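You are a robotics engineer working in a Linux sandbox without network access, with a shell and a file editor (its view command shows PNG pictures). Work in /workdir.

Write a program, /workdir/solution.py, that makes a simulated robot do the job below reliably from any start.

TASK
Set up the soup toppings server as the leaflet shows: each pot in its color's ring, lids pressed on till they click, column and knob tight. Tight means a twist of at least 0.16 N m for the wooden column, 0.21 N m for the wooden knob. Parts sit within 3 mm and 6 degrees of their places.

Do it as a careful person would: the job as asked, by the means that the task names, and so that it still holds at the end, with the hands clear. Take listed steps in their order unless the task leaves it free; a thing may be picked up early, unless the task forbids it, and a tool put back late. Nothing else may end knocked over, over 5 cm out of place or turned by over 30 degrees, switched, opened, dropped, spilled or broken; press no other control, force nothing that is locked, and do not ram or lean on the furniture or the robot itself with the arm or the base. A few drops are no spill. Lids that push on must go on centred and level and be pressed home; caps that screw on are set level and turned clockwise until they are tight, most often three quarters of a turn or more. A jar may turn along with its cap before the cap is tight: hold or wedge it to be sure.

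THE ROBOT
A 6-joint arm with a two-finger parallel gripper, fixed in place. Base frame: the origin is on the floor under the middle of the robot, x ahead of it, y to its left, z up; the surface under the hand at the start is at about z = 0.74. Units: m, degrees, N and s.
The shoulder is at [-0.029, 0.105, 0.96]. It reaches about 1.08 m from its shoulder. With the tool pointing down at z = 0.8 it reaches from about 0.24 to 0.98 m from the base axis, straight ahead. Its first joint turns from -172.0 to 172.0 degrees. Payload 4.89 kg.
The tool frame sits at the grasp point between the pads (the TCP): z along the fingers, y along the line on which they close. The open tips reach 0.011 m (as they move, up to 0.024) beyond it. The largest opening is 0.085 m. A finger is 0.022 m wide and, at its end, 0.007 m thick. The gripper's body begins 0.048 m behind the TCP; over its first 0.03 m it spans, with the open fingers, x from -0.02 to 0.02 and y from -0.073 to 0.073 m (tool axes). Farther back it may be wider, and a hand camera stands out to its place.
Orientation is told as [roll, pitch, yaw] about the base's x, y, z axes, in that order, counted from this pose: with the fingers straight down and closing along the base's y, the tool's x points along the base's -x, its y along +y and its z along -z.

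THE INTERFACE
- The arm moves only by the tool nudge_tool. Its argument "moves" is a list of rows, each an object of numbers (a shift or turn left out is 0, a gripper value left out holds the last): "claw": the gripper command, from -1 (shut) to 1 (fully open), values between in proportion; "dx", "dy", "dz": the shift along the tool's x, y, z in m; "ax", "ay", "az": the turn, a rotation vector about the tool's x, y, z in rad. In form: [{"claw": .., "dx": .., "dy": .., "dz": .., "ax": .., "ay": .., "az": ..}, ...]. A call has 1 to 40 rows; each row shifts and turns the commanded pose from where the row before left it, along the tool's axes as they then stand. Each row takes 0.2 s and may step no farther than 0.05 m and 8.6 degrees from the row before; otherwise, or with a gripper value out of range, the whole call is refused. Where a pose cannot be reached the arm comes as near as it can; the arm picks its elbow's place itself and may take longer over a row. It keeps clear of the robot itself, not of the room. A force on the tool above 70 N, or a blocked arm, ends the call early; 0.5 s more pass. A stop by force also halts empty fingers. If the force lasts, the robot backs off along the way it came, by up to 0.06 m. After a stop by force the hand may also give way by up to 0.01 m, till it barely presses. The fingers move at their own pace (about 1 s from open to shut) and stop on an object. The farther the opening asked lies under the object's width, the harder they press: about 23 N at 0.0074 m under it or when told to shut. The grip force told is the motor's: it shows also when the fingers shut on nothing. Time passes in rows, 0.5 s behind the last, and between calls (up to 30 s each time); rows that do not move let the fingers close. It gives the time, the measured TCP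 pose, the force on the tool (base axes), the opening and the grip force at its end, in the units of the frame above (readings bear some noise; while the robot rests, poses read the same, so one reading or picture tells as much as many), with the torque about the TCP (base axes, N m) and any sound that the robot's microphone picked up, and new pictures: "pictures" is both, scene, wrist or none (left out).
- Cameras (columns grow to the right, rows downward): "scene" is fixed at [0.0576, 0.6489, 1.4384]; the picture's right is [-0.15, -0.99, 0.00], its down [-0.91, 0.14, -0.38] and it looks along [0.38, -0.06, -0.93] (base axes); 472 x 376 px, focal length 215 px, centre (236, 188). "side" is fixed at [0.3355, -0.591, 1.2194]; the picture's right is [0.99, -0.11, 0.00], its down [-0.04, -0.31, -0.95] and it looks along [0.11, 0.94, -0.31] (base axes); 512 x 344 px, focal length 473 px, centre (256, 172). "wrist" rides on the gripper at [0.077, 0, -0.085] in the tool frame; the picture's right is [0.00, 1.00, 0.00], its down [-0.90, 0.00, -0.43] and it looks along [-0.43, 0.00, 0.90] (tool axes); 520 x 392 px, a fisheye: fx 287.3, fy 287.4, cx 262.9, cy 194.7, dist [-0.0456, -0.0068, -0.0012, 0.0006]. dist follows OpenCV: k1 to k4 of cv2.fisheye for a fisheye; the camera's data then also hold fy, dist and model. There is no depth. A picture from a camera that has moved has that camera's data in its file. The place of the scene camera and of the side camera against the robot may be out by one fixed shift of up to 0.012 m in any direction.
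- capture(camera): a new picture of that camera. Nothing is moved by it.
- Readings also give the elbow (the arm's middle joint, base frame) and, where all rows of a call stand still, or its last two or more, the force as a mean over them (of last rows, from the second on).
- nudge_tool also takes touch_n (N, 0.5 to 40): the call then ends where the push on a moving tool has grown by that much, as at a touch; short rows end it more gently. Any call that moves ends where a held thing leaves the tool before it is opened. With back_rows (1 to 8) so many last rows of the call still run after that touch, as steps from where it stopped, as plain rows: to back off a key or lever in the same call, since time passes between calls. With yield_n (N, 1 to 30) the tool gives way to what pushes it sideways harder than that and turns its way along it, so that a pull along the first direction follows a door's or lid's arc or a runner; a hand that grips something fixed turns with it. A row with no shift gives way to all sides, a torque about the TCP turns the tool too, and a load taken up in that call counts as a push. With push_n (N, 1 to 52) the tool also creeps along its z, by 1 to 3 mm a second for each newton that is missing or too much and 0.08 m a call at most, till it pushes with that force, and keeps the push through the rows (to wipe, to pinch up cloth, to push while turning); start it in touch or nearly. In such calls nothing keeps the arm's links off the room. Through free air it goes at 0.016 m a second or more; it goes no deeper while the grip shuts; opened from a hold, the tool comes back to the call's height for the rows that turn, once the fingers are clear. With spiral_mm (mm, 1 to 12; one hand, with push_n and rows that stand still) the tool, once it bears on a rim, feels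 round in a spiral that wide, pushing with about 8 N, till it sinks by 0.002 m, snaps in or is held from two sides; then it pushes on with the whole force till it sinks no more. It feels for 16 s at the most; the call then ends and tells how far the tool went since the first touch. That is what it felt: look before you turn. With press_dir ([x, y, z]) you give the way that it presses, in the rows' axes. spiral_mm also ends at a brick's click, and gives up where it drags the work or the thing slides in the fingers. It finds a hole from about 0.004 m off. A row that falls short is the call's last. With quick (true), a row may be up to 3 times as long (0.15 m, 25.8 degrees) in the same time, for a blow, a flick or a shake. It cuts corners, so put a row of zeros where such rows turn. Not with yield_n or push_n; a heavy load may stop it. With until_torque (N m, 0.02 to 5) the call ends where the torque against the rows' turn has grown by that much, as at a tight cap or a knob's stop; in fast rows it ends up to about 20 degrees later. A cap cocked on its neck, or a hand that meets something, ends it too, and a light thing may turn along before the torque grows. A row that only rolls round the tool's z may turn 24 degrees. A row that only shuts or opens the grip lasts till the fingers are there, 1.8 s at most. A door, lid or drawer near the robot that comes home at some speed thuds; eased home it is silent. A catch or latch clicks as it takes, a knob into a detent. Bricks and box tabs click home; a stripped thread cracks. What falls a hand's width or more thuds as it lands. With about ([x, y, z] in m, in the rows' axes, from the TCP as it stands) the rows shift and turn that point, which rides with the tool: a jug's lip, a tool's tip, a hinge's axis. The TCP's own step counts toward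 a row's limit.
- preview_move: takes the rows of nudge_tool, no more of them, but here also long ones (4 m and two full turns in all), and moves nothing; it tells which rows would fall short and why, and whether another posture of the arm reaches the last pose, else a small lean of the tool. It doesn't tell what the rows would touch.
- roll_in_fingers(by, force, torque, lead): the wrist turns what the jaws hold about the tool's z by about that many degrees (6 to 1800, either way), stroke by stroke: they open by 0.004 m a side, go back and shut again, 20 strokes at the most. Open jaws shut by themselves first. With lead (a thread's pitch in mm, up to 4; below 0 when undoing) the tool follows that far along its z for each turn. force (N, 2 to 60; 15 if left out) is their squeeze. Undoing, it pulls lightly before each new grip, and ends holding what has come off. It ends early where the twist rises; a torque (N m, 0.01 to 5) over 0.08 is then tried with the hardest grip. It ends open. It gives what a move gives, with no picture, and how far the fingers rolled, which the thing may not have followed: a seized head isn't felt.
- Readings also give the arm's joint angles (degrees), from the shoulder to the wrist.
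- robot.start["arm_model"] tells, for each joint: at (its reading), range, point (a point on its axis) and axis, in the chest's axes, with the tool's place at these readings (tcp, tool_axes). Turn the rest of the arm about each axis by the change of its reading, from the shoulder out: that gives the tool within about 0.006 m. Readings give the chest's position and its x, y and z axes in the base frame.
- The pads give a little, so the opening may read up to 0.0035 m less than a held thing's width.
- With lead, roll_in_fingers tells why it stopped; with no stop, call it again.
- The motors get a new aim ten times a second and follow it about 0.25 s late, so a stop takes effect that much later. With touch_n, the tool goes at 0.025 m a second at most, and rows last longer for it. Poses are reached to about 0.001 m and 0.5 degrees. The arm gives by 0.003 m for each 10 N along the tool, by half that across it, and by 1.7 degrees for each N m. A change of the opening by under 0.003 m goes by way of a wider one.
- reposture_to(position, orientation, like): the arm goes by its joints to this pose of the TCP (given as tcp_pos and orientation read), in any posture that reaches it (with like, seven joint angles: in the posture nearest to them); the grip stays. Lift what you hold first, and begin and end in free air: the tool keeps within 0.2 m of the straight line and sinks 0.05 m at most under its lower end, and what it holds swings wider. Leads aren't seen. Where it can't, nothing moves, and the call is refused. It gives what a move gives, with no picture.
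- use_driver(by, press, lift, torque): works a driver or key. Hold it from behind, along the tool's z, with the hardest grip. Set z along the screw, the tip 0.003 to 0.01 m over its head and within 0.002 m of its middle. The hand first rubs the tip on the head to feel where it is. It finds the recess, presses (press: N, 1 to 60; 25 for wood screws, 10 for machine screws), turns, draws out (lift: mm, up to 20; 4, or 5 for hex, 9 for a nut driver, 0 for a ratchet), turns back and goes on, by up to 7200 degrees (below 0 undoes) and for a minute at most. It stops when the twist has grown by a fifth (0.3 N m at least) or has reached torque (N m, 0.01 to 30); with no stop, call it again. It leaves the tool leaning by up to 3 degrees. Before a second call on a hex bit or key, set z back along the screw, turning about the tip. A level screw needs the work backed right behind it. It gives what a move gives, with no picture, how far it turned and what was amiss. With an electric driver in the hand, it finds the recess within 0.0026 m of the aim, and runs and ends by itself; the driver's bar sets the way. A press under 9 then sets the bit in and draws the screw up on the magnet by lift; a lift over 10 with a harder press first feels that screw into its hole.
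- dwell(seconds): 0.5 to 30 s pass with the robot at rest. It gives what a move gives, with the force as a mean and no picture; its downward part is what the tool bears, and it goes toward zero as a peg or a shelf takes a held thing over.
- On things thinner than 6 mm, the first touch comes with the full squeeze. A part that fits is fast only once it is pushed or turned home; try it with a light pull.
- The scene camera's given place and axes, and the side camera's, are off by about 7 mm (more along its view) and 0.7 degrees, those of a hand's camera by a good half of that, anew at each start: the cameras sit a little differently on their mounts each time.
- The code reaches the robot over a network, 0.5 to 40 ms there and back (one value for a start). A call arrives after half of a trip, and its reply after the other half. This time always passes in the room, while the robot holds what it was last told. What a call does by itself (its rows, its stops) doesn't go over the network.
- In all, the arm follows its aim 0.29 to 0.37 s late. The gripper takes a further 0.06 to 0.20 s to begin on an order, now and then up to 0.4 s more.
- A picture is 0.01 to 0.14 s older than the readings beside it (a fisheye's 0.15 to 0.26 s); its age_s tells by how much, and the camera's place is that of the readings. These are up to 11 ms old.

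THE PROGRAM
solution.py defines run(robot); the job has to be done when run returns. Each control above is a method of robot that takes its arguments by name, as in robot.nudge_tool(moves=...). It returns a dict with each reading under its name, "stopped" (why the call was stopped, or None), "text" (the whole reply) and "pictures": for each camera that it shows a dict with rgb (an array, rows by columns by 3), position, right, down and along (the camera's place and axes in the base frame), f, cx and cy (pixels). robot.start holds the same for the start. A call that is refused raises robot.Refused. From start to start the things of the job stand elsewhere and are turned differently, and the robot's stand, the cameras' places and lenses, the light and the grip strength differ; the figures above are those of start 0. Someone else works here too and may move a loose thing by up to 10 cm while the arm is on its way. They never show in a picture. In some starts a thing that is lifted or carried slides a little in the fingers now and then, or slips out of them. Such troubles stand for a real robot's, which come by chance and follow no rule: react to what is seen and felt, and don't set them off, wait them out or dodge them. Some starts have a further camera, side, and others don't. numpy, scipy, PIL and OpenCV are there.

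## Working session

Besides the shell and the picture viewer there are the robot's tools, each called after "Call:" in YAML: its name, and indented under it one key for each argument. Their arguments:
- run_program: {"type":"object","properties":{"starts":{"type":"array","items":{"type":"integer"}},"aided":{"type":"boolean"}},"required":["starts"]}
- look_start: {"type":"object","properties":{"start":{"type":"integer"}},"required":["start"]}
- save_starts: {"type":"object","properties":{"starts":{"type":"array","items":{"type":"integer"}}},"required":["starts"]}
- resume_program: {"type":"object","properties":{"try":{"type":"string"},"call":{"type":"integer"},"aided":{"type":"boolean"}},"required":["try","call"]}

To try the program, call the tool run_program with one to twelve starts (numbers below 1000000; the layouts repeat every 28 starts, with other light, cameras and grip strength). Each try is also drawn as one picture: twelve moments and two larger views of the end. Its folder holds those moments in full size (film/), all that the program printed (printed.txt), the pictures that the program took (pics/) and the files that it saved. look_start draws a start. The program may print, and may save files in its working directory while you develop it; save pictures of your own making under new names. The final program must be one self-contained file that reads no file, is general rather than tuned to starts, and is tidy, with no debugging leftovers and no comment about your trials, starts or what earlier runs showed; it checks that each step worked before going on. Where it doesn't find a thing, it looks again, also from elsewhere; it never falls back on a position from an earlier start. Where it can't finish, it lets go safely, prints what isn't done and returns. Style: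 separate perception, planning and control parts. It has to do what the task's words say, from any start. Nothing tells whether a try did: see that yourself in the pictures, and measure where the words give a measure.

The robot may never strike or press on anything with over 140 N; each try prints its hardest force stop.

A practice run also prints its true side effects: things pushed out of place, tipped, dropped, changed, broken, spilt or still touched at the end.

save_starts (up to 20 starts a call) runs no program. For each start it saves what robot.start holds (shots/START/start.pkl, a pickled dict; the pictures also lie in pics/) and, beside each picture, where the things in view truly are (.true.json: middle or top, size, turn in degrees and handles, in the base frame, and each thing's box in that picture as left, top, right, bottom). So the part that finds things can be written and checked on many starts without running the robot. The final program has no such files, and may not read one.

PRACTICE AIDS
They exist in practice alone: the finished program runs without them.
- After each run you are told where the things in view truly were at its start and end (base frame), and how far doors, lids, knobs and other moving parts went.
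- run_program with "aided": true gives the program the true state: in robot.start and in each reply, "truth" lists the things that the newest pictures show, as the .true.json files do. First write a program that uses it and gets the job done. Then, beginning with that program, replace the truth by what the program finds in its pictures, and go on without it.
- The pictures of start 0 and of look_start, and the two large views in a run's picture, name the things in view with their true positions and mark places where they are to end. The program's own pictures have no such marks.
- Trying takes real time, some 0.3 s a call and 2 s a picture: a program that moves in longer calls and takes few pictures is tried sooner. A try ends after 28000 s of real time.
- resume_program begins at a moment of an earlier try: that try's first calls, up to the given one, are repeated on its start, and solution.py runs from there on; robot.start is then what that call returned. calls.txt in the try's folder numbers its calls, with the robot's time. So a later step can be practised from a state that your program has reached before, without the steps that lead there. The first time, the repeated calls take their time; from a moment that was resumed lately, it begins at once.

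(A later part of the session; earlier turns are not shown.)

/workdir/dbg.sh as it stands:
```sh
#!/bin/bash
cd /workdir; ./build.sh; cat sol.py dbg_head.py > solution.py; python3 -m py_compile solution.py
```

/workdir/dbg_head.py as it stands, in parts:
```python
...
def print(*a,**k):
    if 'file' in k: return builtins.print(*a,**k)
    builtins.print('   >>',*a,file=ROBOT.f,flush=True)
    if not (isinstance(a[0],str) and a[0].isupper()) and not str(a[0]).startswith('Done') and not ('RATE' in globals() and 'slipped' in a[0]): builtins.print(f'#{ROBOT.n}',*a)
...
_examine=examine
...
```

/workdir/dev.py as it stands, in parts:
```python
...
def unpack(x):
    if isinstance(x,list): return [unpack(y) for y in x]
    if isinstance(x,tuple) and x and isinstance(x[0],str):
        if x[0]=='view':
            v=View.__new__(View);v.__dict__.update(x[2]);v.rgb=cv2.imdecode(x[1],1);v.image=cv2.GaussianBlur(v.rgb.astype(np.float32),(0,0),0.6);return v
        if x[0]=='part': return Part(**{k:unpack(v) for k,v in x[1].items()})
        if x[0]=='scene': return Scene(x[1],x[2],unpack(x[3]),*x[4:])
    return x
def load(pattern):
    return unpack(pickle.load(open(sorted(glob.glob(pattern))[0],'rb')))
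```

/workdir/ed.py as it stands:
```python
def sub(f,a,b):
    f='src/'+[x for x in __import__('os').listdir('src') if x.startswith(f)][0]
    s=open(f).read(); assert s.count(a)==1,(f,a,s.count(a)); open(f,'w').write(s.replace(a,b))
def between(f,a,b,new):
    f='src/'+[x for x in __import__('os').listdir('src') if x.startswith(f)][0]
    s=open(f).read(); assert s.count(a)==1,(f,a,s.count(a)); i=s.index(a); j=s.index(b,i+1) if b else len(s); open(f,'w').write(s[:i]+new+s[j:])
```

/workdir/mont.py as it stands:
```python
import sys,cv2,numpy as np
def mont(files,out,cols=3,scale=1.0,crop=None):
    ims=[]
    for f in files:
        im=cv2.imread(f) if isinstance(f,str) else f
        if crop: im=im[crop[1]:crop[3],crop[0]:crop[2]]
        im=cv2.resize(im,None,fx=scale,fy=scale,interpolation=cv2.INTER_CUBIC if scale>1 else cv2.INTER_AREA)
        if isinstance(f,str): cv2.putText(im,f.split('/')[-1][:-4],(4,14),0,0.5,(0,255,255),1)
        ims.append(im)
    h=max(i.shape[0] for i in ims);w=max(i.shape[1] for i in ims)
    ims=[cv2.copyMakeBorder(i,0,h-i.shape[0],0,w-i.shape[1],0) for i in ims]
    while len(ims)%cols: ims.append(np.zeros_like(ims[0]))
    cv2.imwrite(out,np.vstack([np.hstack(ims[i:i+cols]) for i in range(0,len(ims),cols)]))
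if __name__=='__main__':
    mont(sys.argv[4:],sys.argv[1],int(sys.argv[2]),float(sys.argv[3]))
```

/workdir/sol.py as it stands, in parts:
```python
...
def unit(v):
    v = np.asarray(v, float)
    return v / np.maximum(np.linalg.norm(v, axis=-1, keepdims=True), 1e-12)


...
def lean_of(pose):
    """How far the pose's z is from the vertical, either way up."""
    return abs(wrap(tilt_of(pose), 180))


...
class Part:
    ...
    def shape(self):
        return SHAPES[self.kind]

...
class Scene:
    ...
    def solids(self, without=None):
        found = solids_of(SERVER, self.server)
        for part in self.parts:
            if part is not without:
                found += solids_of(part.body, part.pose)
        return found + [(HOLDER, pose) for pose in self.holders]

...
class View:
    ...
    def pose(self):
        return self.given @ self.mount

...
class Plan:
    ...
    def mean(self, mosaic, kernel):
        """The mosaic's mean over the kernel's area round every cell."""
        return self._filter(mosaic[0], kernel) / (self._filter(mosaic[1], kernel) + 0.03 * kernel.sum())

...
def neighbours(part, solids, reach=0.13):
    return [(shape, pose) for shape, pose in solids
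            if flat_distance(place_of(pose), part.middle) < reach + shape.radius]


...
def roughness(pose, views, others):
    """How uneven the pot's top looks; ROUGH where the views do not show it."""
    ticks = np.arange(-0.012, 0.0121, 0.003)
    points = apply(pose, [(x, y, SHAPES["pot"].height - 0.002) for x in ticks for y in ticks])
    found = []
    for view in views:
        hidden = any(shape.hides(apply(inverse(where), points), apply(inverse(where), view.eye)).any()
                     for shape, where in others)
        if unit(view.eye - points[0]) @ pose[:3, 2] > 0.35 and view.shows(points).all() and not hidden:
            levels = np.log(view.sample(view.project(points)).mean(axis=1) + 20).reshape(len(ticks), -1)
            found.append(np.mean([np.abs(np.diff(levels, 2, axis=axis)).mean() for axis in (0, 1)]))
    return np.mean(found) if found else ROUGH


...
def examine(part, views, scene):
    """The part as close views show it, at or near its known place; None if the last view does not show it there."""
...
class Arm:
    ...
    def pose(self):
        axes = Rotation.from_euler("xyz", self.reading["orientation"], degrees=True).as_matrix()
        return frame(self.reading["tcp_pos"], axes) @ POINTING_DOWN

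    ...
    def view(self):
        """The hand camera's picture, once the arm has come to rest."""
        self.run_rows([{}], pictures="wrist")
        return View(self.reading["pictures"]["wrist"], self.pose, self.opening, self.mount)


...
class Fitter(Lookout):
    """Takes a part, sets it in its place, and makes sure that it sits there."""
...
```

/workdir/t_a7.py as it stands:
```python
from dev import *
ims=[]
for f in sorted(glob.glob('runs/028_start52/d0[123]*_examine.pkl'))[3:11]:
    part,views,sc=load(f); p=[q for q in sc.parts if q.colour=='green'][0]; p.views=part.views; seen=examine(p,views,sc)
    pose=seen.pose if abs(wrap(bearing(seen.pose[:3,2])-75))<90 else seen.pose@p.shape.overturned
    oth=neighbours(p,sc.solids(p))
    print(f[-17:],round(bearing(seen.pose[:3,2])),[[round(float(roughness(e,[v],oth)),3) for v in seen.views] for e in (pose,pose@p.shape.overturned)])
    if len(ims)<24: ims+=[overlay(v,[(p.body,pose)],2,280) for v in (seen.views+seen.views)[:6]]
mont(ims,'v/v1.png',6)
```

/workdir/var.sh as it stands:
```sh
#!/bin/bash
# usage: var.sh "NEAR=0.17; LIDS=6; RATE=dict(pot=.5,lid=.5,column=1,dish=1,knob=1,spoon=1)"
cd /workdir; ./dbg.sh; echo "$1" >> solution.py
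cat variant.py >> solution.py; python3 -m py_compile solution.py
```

View /workdir/v/v1.png

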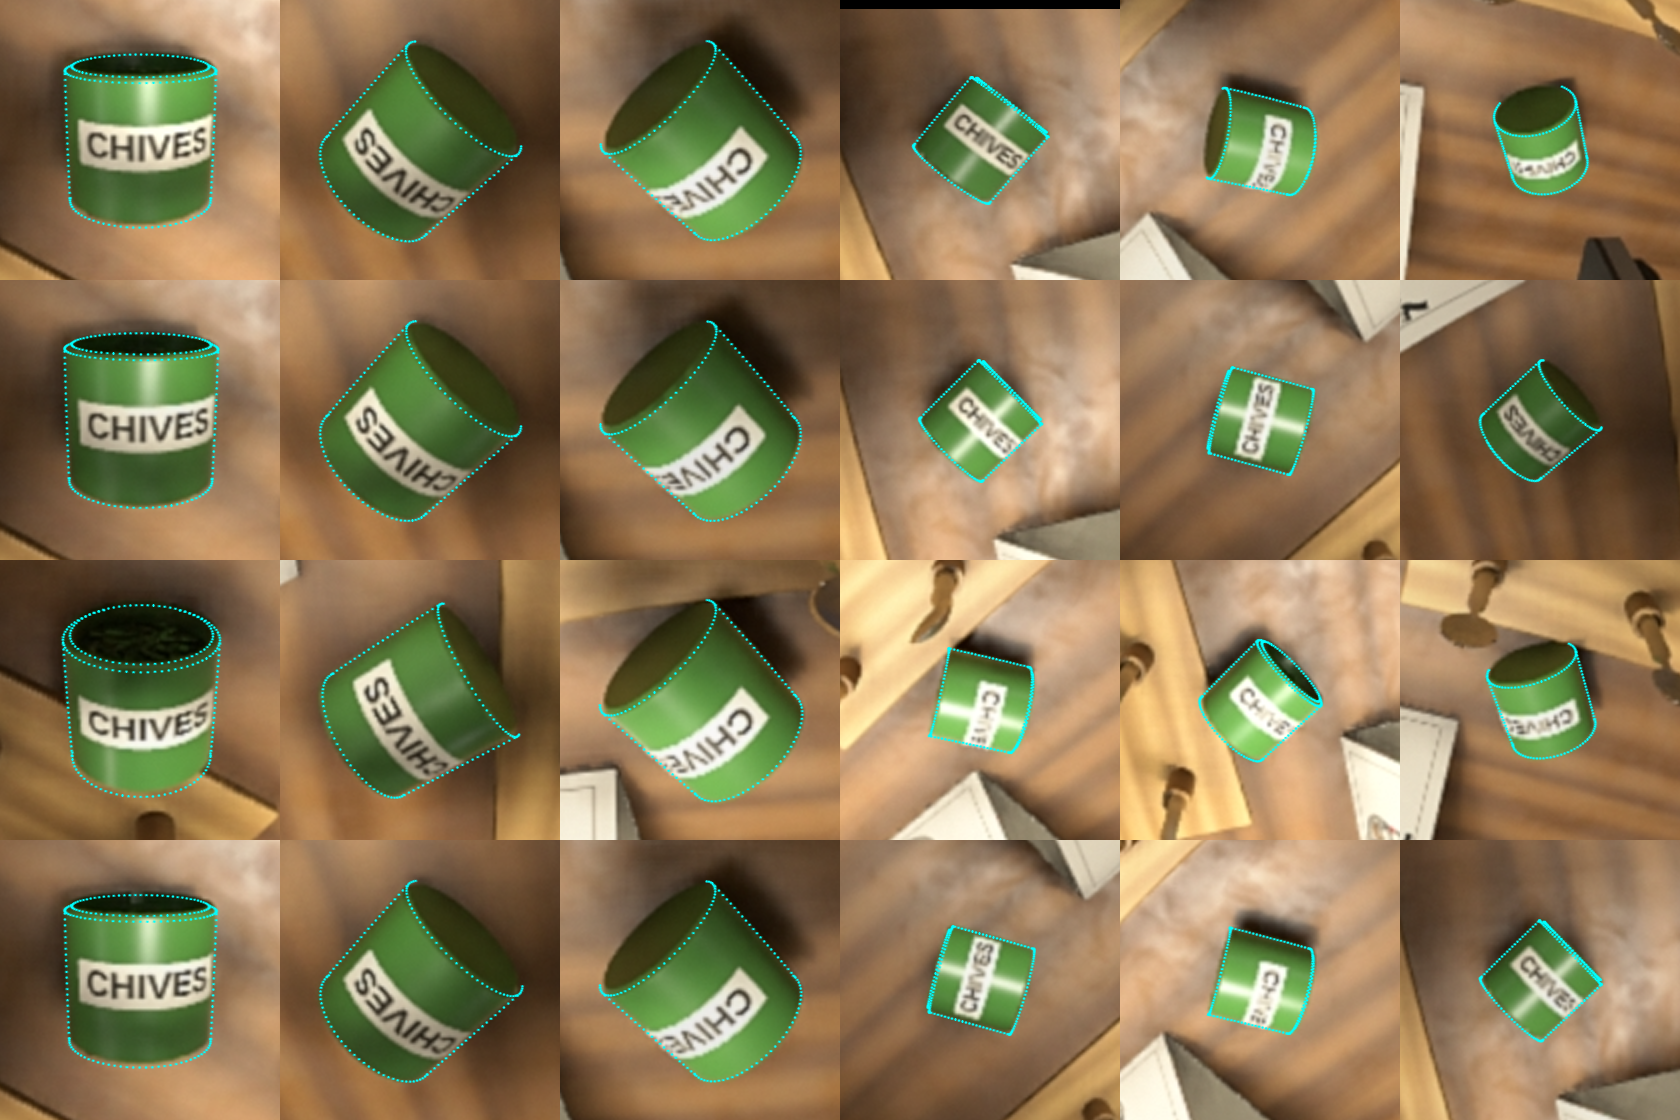

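```bash
cd /workdir; python3 - <<'E'
from ed import *
sub('e_','unit(view.eye - points[0]) @ pose[:3, 2] > 0.35','unit(view.eye - points.mean(axis=0)) @ pose[:3, 2] > 0.25')
E
./dbg.sh; python3 t_a7.py; cat > t_a8.py <<'E'
from dev import *
import sol
sol.print=lambda *a,**k:None
for f in sorted(glob.glob('runs/02[2-5]_start*/d*_examine.pkl')):
    raw=pickle.load(open(f,'rb')); d=raw[0][1]
    if d['kind']!='pot' or lean_of(d['pose'])<30: continue
    try: part,views,sc=unpack(raw)
    except Exception as e: continue
    p=[q for q in sc.parts if q.colour==part.colour][0]; p.views=part.views; seen=examine(p,views,sc)
    if not seen: continue
    oth=neighbours(p,sc.solids(p))
    print(f[5:-12],p.colour,[[round(float(r),3) for v in seen.views if (r:=roughness(e,[v],oth))!=0.04] for e in (seen.pose,seen.pose@p.shape.overturned)])
E
python3 t_a8.py | head -40
```

```text
d0192_examine.pkl 77 [[0.04, 0.04, 0.04, 0.04, 0.04, 0.04], [0.04, 0.013, 0.016, 0.04, 0.04, 0.011]]
d0210_examine.pkl 77 [[0.04, 0.04, 0.04, 0.04, 0.04, 0.04], [0.04, 0.016, 0.024, 0.04, 0.04, 0.027]]
d0236_examine.pkl 77 [[0.185, 0.04, 0.04, 0.04, 0.04, 0.04], [0.04, 0.04, 0.014, 0.04, 0.04, 0.017]]
d0261_examine.pkl 77 [[0.04, 0.04, 0.04, 0.04, 0.04, 0.04], [0.04, 0.014, 0.012, 0.04, 0.04, 0.04]]
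d0286_examine.pkl 78 [[0.04, 0.04, 0.04, 0.04, 0.04, 0.04], [0.04, 0.014, 0.016, 0.04, 0.04, 0.015]]
d0311_examine.pkl 74 [[0.04, 0.04, 0.04, 0.04, 0.04, 0.04], [0.04, 0.013, 0.013, 0.04, 0.04, 0.01]]
d0336_examine.pkl 75 [[0.04, 0.04, 0.04, 0.04, 0.04, 0.04], [0.04, 0.015, 0.015, 0.04, 0.011, 0.04]]
d0362_examine.pkl 76 [[0.04, 0.04, 0.04, 0.04, 0.04, 0.04], [0.04, 0.016, 0.013, 0.04, 0.04, 0.014]]
023_start36/d0152 green [[0.136, 0.168, 0.034, 0.183, 0.041], []]
023_start36/d0158 green [[0.15, 0.062], []]
023_start36/d0226 green [[0.164, 0.159], [0.009, 0.008]]
023_start36/d0232 green [[0.14, 0.188, 0.164, 0.159], [0.009, 0.009]]
```

```bash
cd /workdir; cat >> variant.py <<'E'
_gf=grips_for
LAID=set()
def grips_for(part,purpose):
    if FORCE_LAY and part.lying and part.kind in('pot','knob') and part.name not in LAID and purpose!='lay': return None
    return _gf(part,purpose)
_mtc=Fitter.move_to_clearing
def _m(self,part,shunned):
    ly=part.lying; r=_mtc(self,part,shunned)
    if ly: print('Moved',part.name,r); LAID.add(part.name)
    return r
Fitter.move_to_clearing=_m
E
./var.sh "FORCE_LAY=1; NEAR=0.6; LIDS=3; RATE=dict(pot=.5,lid=.4,column=.5,dish=.5,knob=.8,spoon=.6)"
```

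```text
(no output)
```

Call:
run_program:
  starts: [1,5,9,13,17,24]
  aided: true

```text
start 1: the program ran to its end; ended at 1474 s after 802 calls; force stops 0; side effects: none; picture: runs/030_start1/film.png
truly, at the start (base frame, m): marble server middle [0.514, 0.511, 0.765], turned 132.0 degrees; cheese pot middle [0.228, 0.617, 0.772], turned -15.0 degrees; chives pot middle [0.313, 0.648, 0.772], turned -111.0 degrees; bacon pot middle [0.271, 0.493, 0.772], turned -96.0 degrees; croutons pot middle [0.197, 0.743, 0.772], turned -118.0 degrees; carrot pot middle [0.091, 0.497, 0.764], turned -139.0 degrees; onion pot middle [0.41, 0.874, 0.764], turned 163.0 degrees; topping spoon middle [0.29, 0.792, 0.806], turned -45.0 degrees; topping spoon middle [0.35, 0.732, 0.806], turned -45.0 degrees; topping spoon middle [0.41, 0.672, 0.806], turned -45.0 degrees; cracker dish middle [0.395, 0.257, 0.751], turned 29.0 degrees; pot lid middle [0.294, 0.32, 0.746], turned -156.0 degrees; pot lid middle [0.663, 0.263, 0.754], turned 160.0 degrees; pot lid middle [0.721, 0.131, 0.754], turned -60.0 degrees; pot lid middle [0.482, 0.162, 0.746], turned 6.0 degrees; pot lid middle [0.625, 0.01, 0.746], turned -21.0 degrees
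truly, at the end (base frame, m): marble server middle [0.514, 0.511, 0.765], turned 132.0 degrees; cheese pot middle [0.466, 0.564, 0.786], turned 132.0 degrees; chives pot middle [0.444, 0.495, 0.786], turned 133.0 degrees; bacon pot middle [0.493, 0.442, 0.786], turned 148.0 degrees; croutons pot middle [0.564, 0.457, 0.786], turned 128.0 degrees; carrot pot middle [0.586, 0.526, 0.786], turned 133.0 degrees; onion pot middle [0.537, 0.579, 0.786], turned 134.0 degrees; topping spoon middle [0.493, 0.606, 0.82], turned 132.0 degrees; topping spoon middle [0.608, 0.48, 0.82], turned 134.0 degrees; topping spoon middle [0.441, 0.445, 0.82], turned 3.0 degrees; cracker dish middle [0.513, 0.51, 0.878], turned 35.0 degrees; pot lid middle [0.294, 0.32, 0.746], turned -156.0 degrees; pot lid middle [0.564, 0.457, 0.808], turned -177.0 degrees; pot lid middle [0.493, 0.442, 0.808], turned -25.0 degrees; pot lid middle [0.482, 0.162, 0.746], turned 6.0 degrees; pot lid middle [0.625, 0.01, 0.746], turned -21.0 degrees
#91 Dropped red pot 12/19 r=0.10
#153 Moved red pot True
#180 The yellow pot is not where it was; looking for it.
#231 Dropped green pot 9/17 r=0.13
#286 Dropped purple pot 8/12 r=0.13
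#414 Dropped column 7/13 r=0.12
#508 The column took a twist of 0.26 N m.
#524 Dropped dish 8/12 r=0.08
#577 Dropped knob 1/18 r=0.49
#673 The knob took a twist of 0.35 N m.
#750 Dropped spoon 2/25 r=0.34
calls 802 pics 184 cpu 126 wall 924 mem 439

start 5: the program ran to its end; ended at 3012 s after 1460 calls; force stops 0; side effects: none; picture: runs/030_start5/film.png
truly, at the start (base frame, m): marble server middle [0.507, 0.477, 0.765], turned 128.0 degrees; cheese pot middle [0.354, 0.333, 0.764], turned -68.0 degrees; chives pot middle [0.234, 0.907, 0.764], turned -2.0 degrees; bacon pot middle [0.329, 0.615, 0.772], turned 56.0 degrees; croutons pot middle [0.028, 0.593, 0.764], turned 142.0 degrees; carrot pot middle [0.174, 0.815, 0.764], turned -157.0 degrees; onion pot middle [0.118, 0.754, 0.764], turned -53.0 degrees; topping spoon middle [0.29, 0.792, 0.806], turned -45.0 degrees; topping spoon middle [0.35, 0.732, 0.806], turned -45.0 degrees; topping spoon middle [0.41, 0.672, 0.806], turned -45.0 degrees; cracker dish middle [0.696, 0.35, 0.759], turned -45.0 degrees; pot lid middle [0.451, 0.217, 0.746], turned -17.0 degrees; pot lid middle [0.801, 0.093, 0.746], turned -47.0 degrees; pot lid middle [0.894, 0.169, 0.746], turned 10.0 degrees; pot lid middle [0.568, 0.245, 0.754], turned -127.0 degrees; pot lid middle [0.521, 0.123, 0.746], turned 15.0 degrees
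truly, at the end (base frame, m): marble server middle [0.507, 0.477, 0.765], turned 128.0 degrees; cheese pot middle [0.462, 0.535, 0.786], turned 128.0 degrees; chives pot middle [0.435, 0.467, 0.786], turned 127.0 degrees; bacon pot middle [0.48, 0.41, 0.786], turned 126.0 degrees; croutons pot middle [0.552, 0.421, 0.786], turned 106.0 degrees; carrot pot middle [0.58, 0.488, 0.786], turned 127.0 degrees; onion pot middle [0.535, 0.545, 0.786], turned 128.0 degrees; topping spoon middle [0.599, 0.441, 0.82], turned 13.0 degrees; topping spoon middle [0.494, 0.575, 0.82], turned 133.0 degrees; topping spoon middle [0.43, 0.418, 0.82], turned -49.0 degrees; cracker dish middle [0.642, 0.338, 0.759], turned 110.0 degrees; pot lid middle [0.451, 0.217, 0.746], turned -17.0 degrees; pot lid middle [0.58, 0.488, 0.808], turned -9.0 degrees; pot lid middle [0.48, 0.41, 0.808], turned 37.0 degrees; pot lid middle [0.462, 0.535, 0.808], turned -99.0 degrees; pot lid middle [0.521, 0.123, 0.746], turned 15.0 degrees
#45 Dropped yellow pot 16/24 r=0.08
#95 Moved yellow pot False
#149 The yellow pot is not where it was; looking for it.
#285 Dropped blue pot 13/18 r=0.04
#436 Dropped column 2/13 r=0.29
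#519 The column took a twist of 0.27 N m.
#534 Dropped dish 8/11 r=0.04
#734 Gave up: the dish cannot be gripped where it is
#745 Dropped spoon 5/11 r=0.14
#765 Moved spoon False
#783 Moved spoon False
#853 Dropped spoon 11/28 r=0.25
#873 Moved spoon False
#891 Moved spoon False
#971 Moved spoon False
#1056 Moved spoon False
#1157 Moved spoon False
#1240 Moved spoon True
calls 1460 pics 388 cpu 321 wall 1710 mem 784

start 9: the program ran to its end; ended at 2848 s after 1386 calls; force stops 0; side effects: none; picture: runs/030_start9/film.png
truly, at the start (base frame, m): marble server middle [0.427, 0.593, 0.765], turned -45.0 degrees; cheese pot middle [0.218, 0.857, 0.772], turned 72.0 degrees; chives pot middle [0.327, 0.74, 0.772], turned -33.0 degrees; bacon pot middle [0.253, 0.531, 0.764], turned -52.0 degrees; croutons pot middle [0.115, 0.883, 0.772], turned 62.0 degrees; carrot pot middle [0.359, 0.959, 0.764], turned 33.0 degrees; onion pot middle [0.174, 0.778, 0.772], turned 92.0 degrees; topping spoon middle [0.219, 0.933, 0.806], turned -45.0 degrees; topping spoon middle [0.279, 0.873, 0.806], turned -45.0 degrees; topping spoon middle [0.339, 0.813, 0.806], turned -45.0 degrees; cracker dish middle [0.804, 0.535, 0.751], turned -63.0 degrees; pot lid middle [0.499, 0.396, 0.754], turned 56.0 degrees; pot lid middle [0.56, 0.279, 0.754], turned 80.0 degrees; pot lid middle [0.809, 0.362, 0.751], turned 19.0 degrees; pot lid middle [0.648, 0.349, 0.754], turned -50.0 degrees; pot lid middle [0.408, 0.257, 0.746], turned 104.0 degrees
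truly, at the end (base frame, m): marble server middle [0.427, 0.593, 0.765], turned -45.0 degrees; cheese pot middle [0.479, 0.541, 0.786], turned -48.0 degrees; chives pot middle [0.497, 0.612, 0.786], turned -42.0 degrees; bacon pot middle [0.446, 0.664, 0.786], turned -43.0 degrees; croutons pot middle [0.376, 0.645, 0.786], turned -46.0 degrees; carrot pot middle [0.357, 0.574, 0.786], turned -67.0 degrees; onion pot middle [0.409, 0.523, 0.786], turned -53.0 degrees; topping spoon middle [0.452, 0.499, 0.82], turned -42.0 degrees; topping spoon middle [0.333, 0.619, 0.82], turned -44.0 degrees; topping spoon middle [0.522, 0.672, 0.745], turned -125.0 degrees; cracker dish middle [0.428, 0.593, 0.878], turned -75.0 degrees; pot lid middle [0.497, 0.612, 0.808], turned 65.0 degrees; pot lid middle [0.376, 0.645, 0.808], turned 116.0 degrees; pot lid middle [0.809, 0.361, 0.751], turned 20.0 degrees; pot lid middle [0.648, 0.349, 0.754], turned -51.0 degrees; pot lid middle [0.408, 0.257, 0.746], turned 104.0 degrees
#46 Dropped purple pot 1/20 r=0.30
#115 Dropped blue pot 7/15 r=0.24
#163 Dropped red pot 2/10 r=0.15
#228 Dropped yellow pot 4/20 r=0.26
#281 Dropped orange pot 12/16 r=0.07
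#358 Moved orange pot True
#562 Dropped lid 5/9 r=0.09
#636 Dropped column 8/13 r=0.07
#726 The column took a twist of 0.27 N m.
#742 Dropped dish 12/15 r=0.04
#801 Dropped knob 13/17 r=0.08
#828 Moved knob False
#849 Moved knob False
#893 Moved knob False
#950 Moved knob False
#985 Moved knob False
#1025 Moved knob False
#1052 Moved knob False
#1078 Moved knob False
#1105 Gave up: the knob cannot be gripped where it is
#1117 Dropped spoon 7/10 r=0.12
#1209 Moved spoon False
#1301 Moved spoon False
#1301 Gave up: the spoon cannot be gripped where it is
calls 1386 pics 381 cpu 405 wall 1714 mem 774

start 13: the program ran to its end; ended at 2025 s after 1026 calls; force stops 0; side effects: none; picture: runs/030_start13/film.png
truly, at the start (base frame, m): marble server middle [0.437, 0.407, 0.765], turned -151.0 degrees; cheese pot middle [0.367, 0.88, 0.764], turned 126.0 degrees; chives pot middle [0.161, 0.495, 0.764], turned -161.0 degrees; bacon pot middle [0.044, 0.606, 0.764], turned 88.0 degrees; croutons pot middle [0.603, 0.525, 0.764], turned 55.0 degrees; carrot pot middle [0.34, 0.607, 0.772], turned 85.0 degrees; onion pot middle [0.159, 0.677, 0.772], turned -101.0 degrees; topping spoon middle [0.29, 0.792, 0.806], turned -45.0 degrees; topping spoon middle [0.35, 0.732, 0.806], turned -45.0 degrees; topping spoon middle [0.41, 0.672, 0.806], turned -45.0 degrees; cracker dish middle [0.833, 0.422, 0.751], turned 37.0 degrees; pot lid middle [0.536, 0.095, 0.746], turned 142.0 degrees; pot lid middle [0.561, 0.202, 0.754], turned 143.0 degrees; pot lid middle [0.946, 0.224, 0.746], turned -106.0 degrees; pot lid middle [0.651, 0.261, 0.754], turned 134.0 degrees; pot lid middle [0.853, 0.14, 0.746], turned 30.0 degrees
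truly, at the end (base frame, m): marble server middle [0.437, 0.407, 0.765], turned -151.0 degrees; cheese pot middle [0.373, 0.372, 0.786], turned -116.0 degrees; chives pot middle [0.436, 0.333, 0.786], turned -151.0 degrees; bacon pot middle [0.5, 0.369, 0.786], turned -149.0 degrees; croutons pot middle [0.5, 0.443, 0.786], turned -163.0 degrees; carrot pot middle [0.437, 0.48, 0.786], turned 21.0 degrees; onion pot middle [0.374, 0.444, 0.786], turned -139.0 degrees; topping spoon middle [0.487, 0.491, 0.82], turned -151.0 degrees; topping spoon middle [0.338, 0.407, 0.82], turned -107.0 degrees; topping spoon middle [0.397, 0.491, 0.768], turned 13.0 degrees; cracker dish middle [0.437, 0.408, 0.878], turned 34.0 degrees; pot lid middle [0.5, 0.369, 0.808], turned -178.0 degrees; pot lid middle [0.374, 0.444, 0.808], turned -178.0 degrees; pot lid middle [0.946, 0.224, 0.746], turned -106.0 degrees; pot lid middle [0.436, 0.333, 0.808], turned 143.0 degrees; pot lid middle [0.853, 0.14, 0.746], turned 30.0 degrees
#106 Dropped orange pot 7/19 r=0.16
#168 Moved orange pot True
#223 Dropped yellow pot 11/19 r=0.16
#285 Moved yellow pot True
#303 The yellow pot is not where it was; looking for it.
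#383 Dropped lid 4/10 r=0.21
#450 Dropped lid 3/11 r=0.16
#496 Dropped column 10/14 r=0.04
#547 Moved column True
#618 The column took a twist of 0.27 N m.
#649 Dropped knob 12/16 r=0.05
#676 Moved knob False
#694 Moved knob False
#752 Moved knob True
#836 The knob took a twist of 0.34 N m.
#849 Dropped spoon 8/18 r=0.09
#913 Gave up: the spoon is not to be seen
#924 Dropped spoon 1/17 r=0.40
#979 Dropped spoon 10/17 r=0.14
calls 1026 pics 268 cpu 215 wall 1196 mem 757

start 17: the program ran to its end; ended at 1574 s after 806 calls; force stops 0; side effects: none; picture: runs/030_start17/film.png
truly, at the start (base frame, m): marble server middle [0.377, 0.543, 0.765], turned -45.0 degrees; cheese pot middle [0.084, 0.788, 0.772], turned 144.0 degrees; chives pot middle [-0.072, 0.718, 0.764], turned -103.0 degrees; bacon pot middle [0.063, 0.589, 0.764], turned -154.0 degrees; croutons pot middle [0.258, 0.656, 0.77], turned 109.0 degrees; carrot pot middle [0.107, 0.882, 0.772], turned -95.0 degrees; onion pot middle [0.055, 0.699, 0.772], turned 62.0 degrees; topping spoon middle [0.184, 0.898, 0.806], turned -45.0 degrees; topping spoon middle [0.244, 0.838, 0.806], turned -45.0 degrees; topping spoon middle [0.304, 0.778, 0.806], turned -45.0 degrees; cracker dish middle [0.711, 0.485, 0.751], turned 110.0 degrees; pot lid middle [0.518, 0.318, 0.754], turned 112.0 degrees; pot lid middle [0.292, 0.345, 0.746], turned -122.0 degrees; pot lid middle [0.617, 0.181, 0.752], turned -120.0 degrees; pot lid middle [0.333, 0.16, 0.746], turned -177.0 degrees; pot lid middle [0.417, 0.235, 0.746], turned 162.0 degrees
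truly, at the end (base frame, m): marble server middle [0.377, 0.543, 0.765], turned -45.0 degrees; cheese pot middle [0.43, 0.491, 0.786], turned -60.0 degrees; chives pot middle [0.447, 0.562, 0.786], turned -46.0 degrees; bacon pot middle [0.395, 0.614, 0.786], turned -16.0 degrees; croutons pot middle [0.325, 0.594, 0.786], turned -176.0 degrees; carrot pot middle [0.307, 0.523, 0.786], turned -89.0 degrees; onion pot middle [0.359, 0.473, 0.786], turned -45.0 degrees; topping spoon middle [0.404, 0.449, 0.82], turned -43.0 degrees; topping spoon middle [0.283, 0.568, 0.82], turned -44.0 degrees; topping spoon middle [0.446, 0.613, 0.82], turned -94.0 degrees; cracker dish middle [0.377, 0.543, 0.878], turned 130.0 degrees; pot lid middle [0.359, 0.473, 0.808], turned 138.0 degrees; pot lid middle [0.447, 0.562, 0.808], turned -114.0 degrees; pot lid middle [0.617, 0.181, 0.752], turned -120.0 degrees; pot lid middle [0.333, 0.16, 0.746], turned -177.0 degrees; pot lid middle [0.417, 0.235, 0.746], turned 162.0 degrees
#65 Dropped green pot 12/19 r=0.11
#112 Dropped yellow pot 3/29 r=0.35
#134 The yellow pot is not where it was; looking for it.
#181 Dropped orange pot 9/13 r=0.12
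#244 Moved orange pot True
#345 Dropped lid 3/10 r=0.14
#413 Dropped column 0/13 r=0.33
#490 The column took a twist of 0.27 N m.
#527 Dropped knob 3/17 r=0.48
#589 Moved knob True
#608 Moved knob True
#692 The knob took a twist of 0.36 N m.
#731 Dropped spoon 1/9 r=0.29
calls 806 pics 199 cpu 140 wall 960 mem 438

start 24: the program ran to its end; ended at 1405 s after 741 calls; force stops 0; side effects: none; picture: runs/030_start24/film.png
truly, at the start (base frame, m): marble server middle [0.516, 0.417, 0.765], turned -45.0 degrees; cheese pot middle [0.296, 0.605, 0.772], turned 77.0 degrees; chives pot middle [0.446, 0.718, 0.768], turned 1.0 degrees; bacon pot middle [0.138, 0.529, 0.764], turned -22.0 degrees; croutons pot middle [0.243, 0.708, 0.772], turned 156.0 degrees; carrot pot middle [0.124, 0.738, 0.764], turned 67.0 degrees; onion pot middle [0.288, 0.499, 0.772], turned 25.0 degrees; topping spoon middle [0.325, 0.757, 0.806], turned -45.0 degrees; topping spoon middle [0.385, 0.696, 0.806], turned -45.0 degrees; topping spoon middle [0.445, 0.636, 0.806], turned -45.0 degrees; cracker dish middle [0.688, -0.026, 0.751], turned -47.0 degrees; pot lid middle [0.296, 0.352, 0.746], turned 146.0 degrees; pot lid middle [0.639, 0.068, 0.75], turned -105.0 degrees; pot lid middle [0.443, 0.217, 0.746], turned -136.0 degrees; pot lid middle [0.714, 0.132, 0.754], turned 67.0 degrees; pot lid middle [0.841, 0.36, 0.746], turned -32.0 degrees
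truly, at the end (base frame, m): marble server middle [0.516, 0.417, 0.765], turned -45.0 degrees; cheese pot middle [0.568, 0.365, 0.786], turned -46.0 degrees; chives pot middle [0.587, 0.435, 0.786], turned -46.0 degrees; bacon pot middle [0.535, 0.488, 0.786], turned -45.0 degrees; croutons pot middle [0.465, 0.468, 0.786], turned -45.0 degrees; carrot pot middle [0.445, 0.399, 0.786], turned -47.0 degrees; onion pot middle [0.496, 0.346, 0.786], turned -46.0 degrees; topping spoon middle [0.421, 0.443, 0.82], turned 40.0 degrees; topping spoon middle [0.541, 0.322, 0.82], turned -44.0 degrees; topping spoon middle [0.586, 0.486, 0.82], turned 6.0 degrees; cracker dish middle [0.517, 0.418, 0.878], turned -6.0 degrees; pot lid middle [0.535, 0.488, 0.808], turned 140.0 degrees; pot lid middle [0.694, -0.005, 0.746], turned -45.0 degrees; pot lid middle [0.443, 0.217, 0.746], turned -136.0 degrees; pot lid middle [0.445, 0.399, 0.808], turned 91.0 degrees; pot lid middle [0.568, 0.365, 0.808], turned -17.0 degrees
#91 Dropped red pot 6/13 r=0.20
#148 Dropped blue pot 1/28 r=0.39
#198 Dropped green pot 8/14 r=0.15
#327 Dropped column 0/14 r=0.38
#408 The column took a twist of 0.27 N m.
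#422 Dropped dish 9/17 r=0.23
#473 Dropped knob 1/14 r=0.19
#589 The knob took a twist of 0.34 N m.
#629 Dropped spoon 5/11 r=0.22
calls 741 pics 169 cpu 131 wall 843 mem 550
```

```bash
cd /workdir; ls; wc -l src/*.py; ls runs | tail -20; cat build.sh dbg.sh var.sh
```

```text
__pycache__
build.sh
cache
calib.pkl
calls.sh
dbg.sh
dbg_head.py
det.py
dev.py
devlib.py
e1.py
e2.py
e3.py
e4.py
e5.py
e6.py
e7.py
ed.py
exp.sh
exp_head.py
geo.py
hand.py
mont.py
pc.py
pd.py
pics
plain_026.py
pr.sh
pz.py
runs
shots
sol.py
solution.py
spoonvar.py
src
src_bak17
src_bak18
src_bak20
src_bak21
src_bak22
src_bak23
src_bak27
start0
t_a1.py
t_a2.py
t_a3.py
t_a4.py
t_a5.py
t_a6.py
t_a7.py
t_a8.py
t_b2.py
t_b3.py
t_b4.py
t_b5.py
t_b6.py
t_bowl.py
t_c1.py
t_dark.py
t_dark2.py
t_dark3.py
t_det.py
t_f1.py
t_f2.py
t_g1.py
t_hold.py
t_lid.py
t_plan.py
t_r1.py
t_rim.py
t_s1.py
t_s2.py
t_s3.py
t_s4.py
t_sp.py
t_surv.py
t_v1.py
t_v10.py
t_v11.py
t_v12.py
t_v13.py
t_v2.py
t_v3.py
t_v4.py
t_v5.py
t_v6.py
t_v7.py
t_v8.py
t_v9.py
t_w1.py
t_w2.py
t_x1.py
t_x2.py
t_y0.py
t_y1.py
t_y2.py
t_y3.py
t_y4.py
t_z1.py
t_z2.py
tr.sh
v
var.sh
variant.py
variant2.py
y0.txt
y1.txt
    22 src/a_head.py
   224 src/b_geometry.py
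   178 src/c_parts.py
   254 src/d_camera.py
   735 src/e_find.py
   141 src/f_fallen.py
    81 src/g_kinematics.py
   373 src/h_planner.py
   114 src/i_control.py
   206 src/k_lookout.py
   507 src/m_task.py
  2835 total
026_start51
026_start52
026_start53
026_start54
026_start64
026_start65
027_start51
027_start52
027_start64
028_start0
028_start11
028_start52
028_start6
029_start0
030_start1
030_start13
030_start17
030_start24
030_start5
030_start9
#!/bin/bash
# plain build: drops the print("UPPERCASE", ...) development lines
cd /workdir; cat src/[a-z]_*.py > sol.py; grep -vE '^\s*print\("[A-Z]+", ' sol.py > solution.py; python3 -m py_compile solution.py
#!/bin/bash
cd /workdir; ./build.sh; cat sol.py dbg_head.py > solution.py; python3 -m py_compile solution.py
#!/bin/bash
# usage: var.sh "NEAR=0.17; LIDS=6; RATE=dict(pot=.5,lid=.5,column=1,dish=1,knob=1,spoon=1)"
cd /workdir; ./dbg.sh; echo "$1" >> solution.py
cat variant.py >> solution.py; python3 -m py_compile solution.py
```

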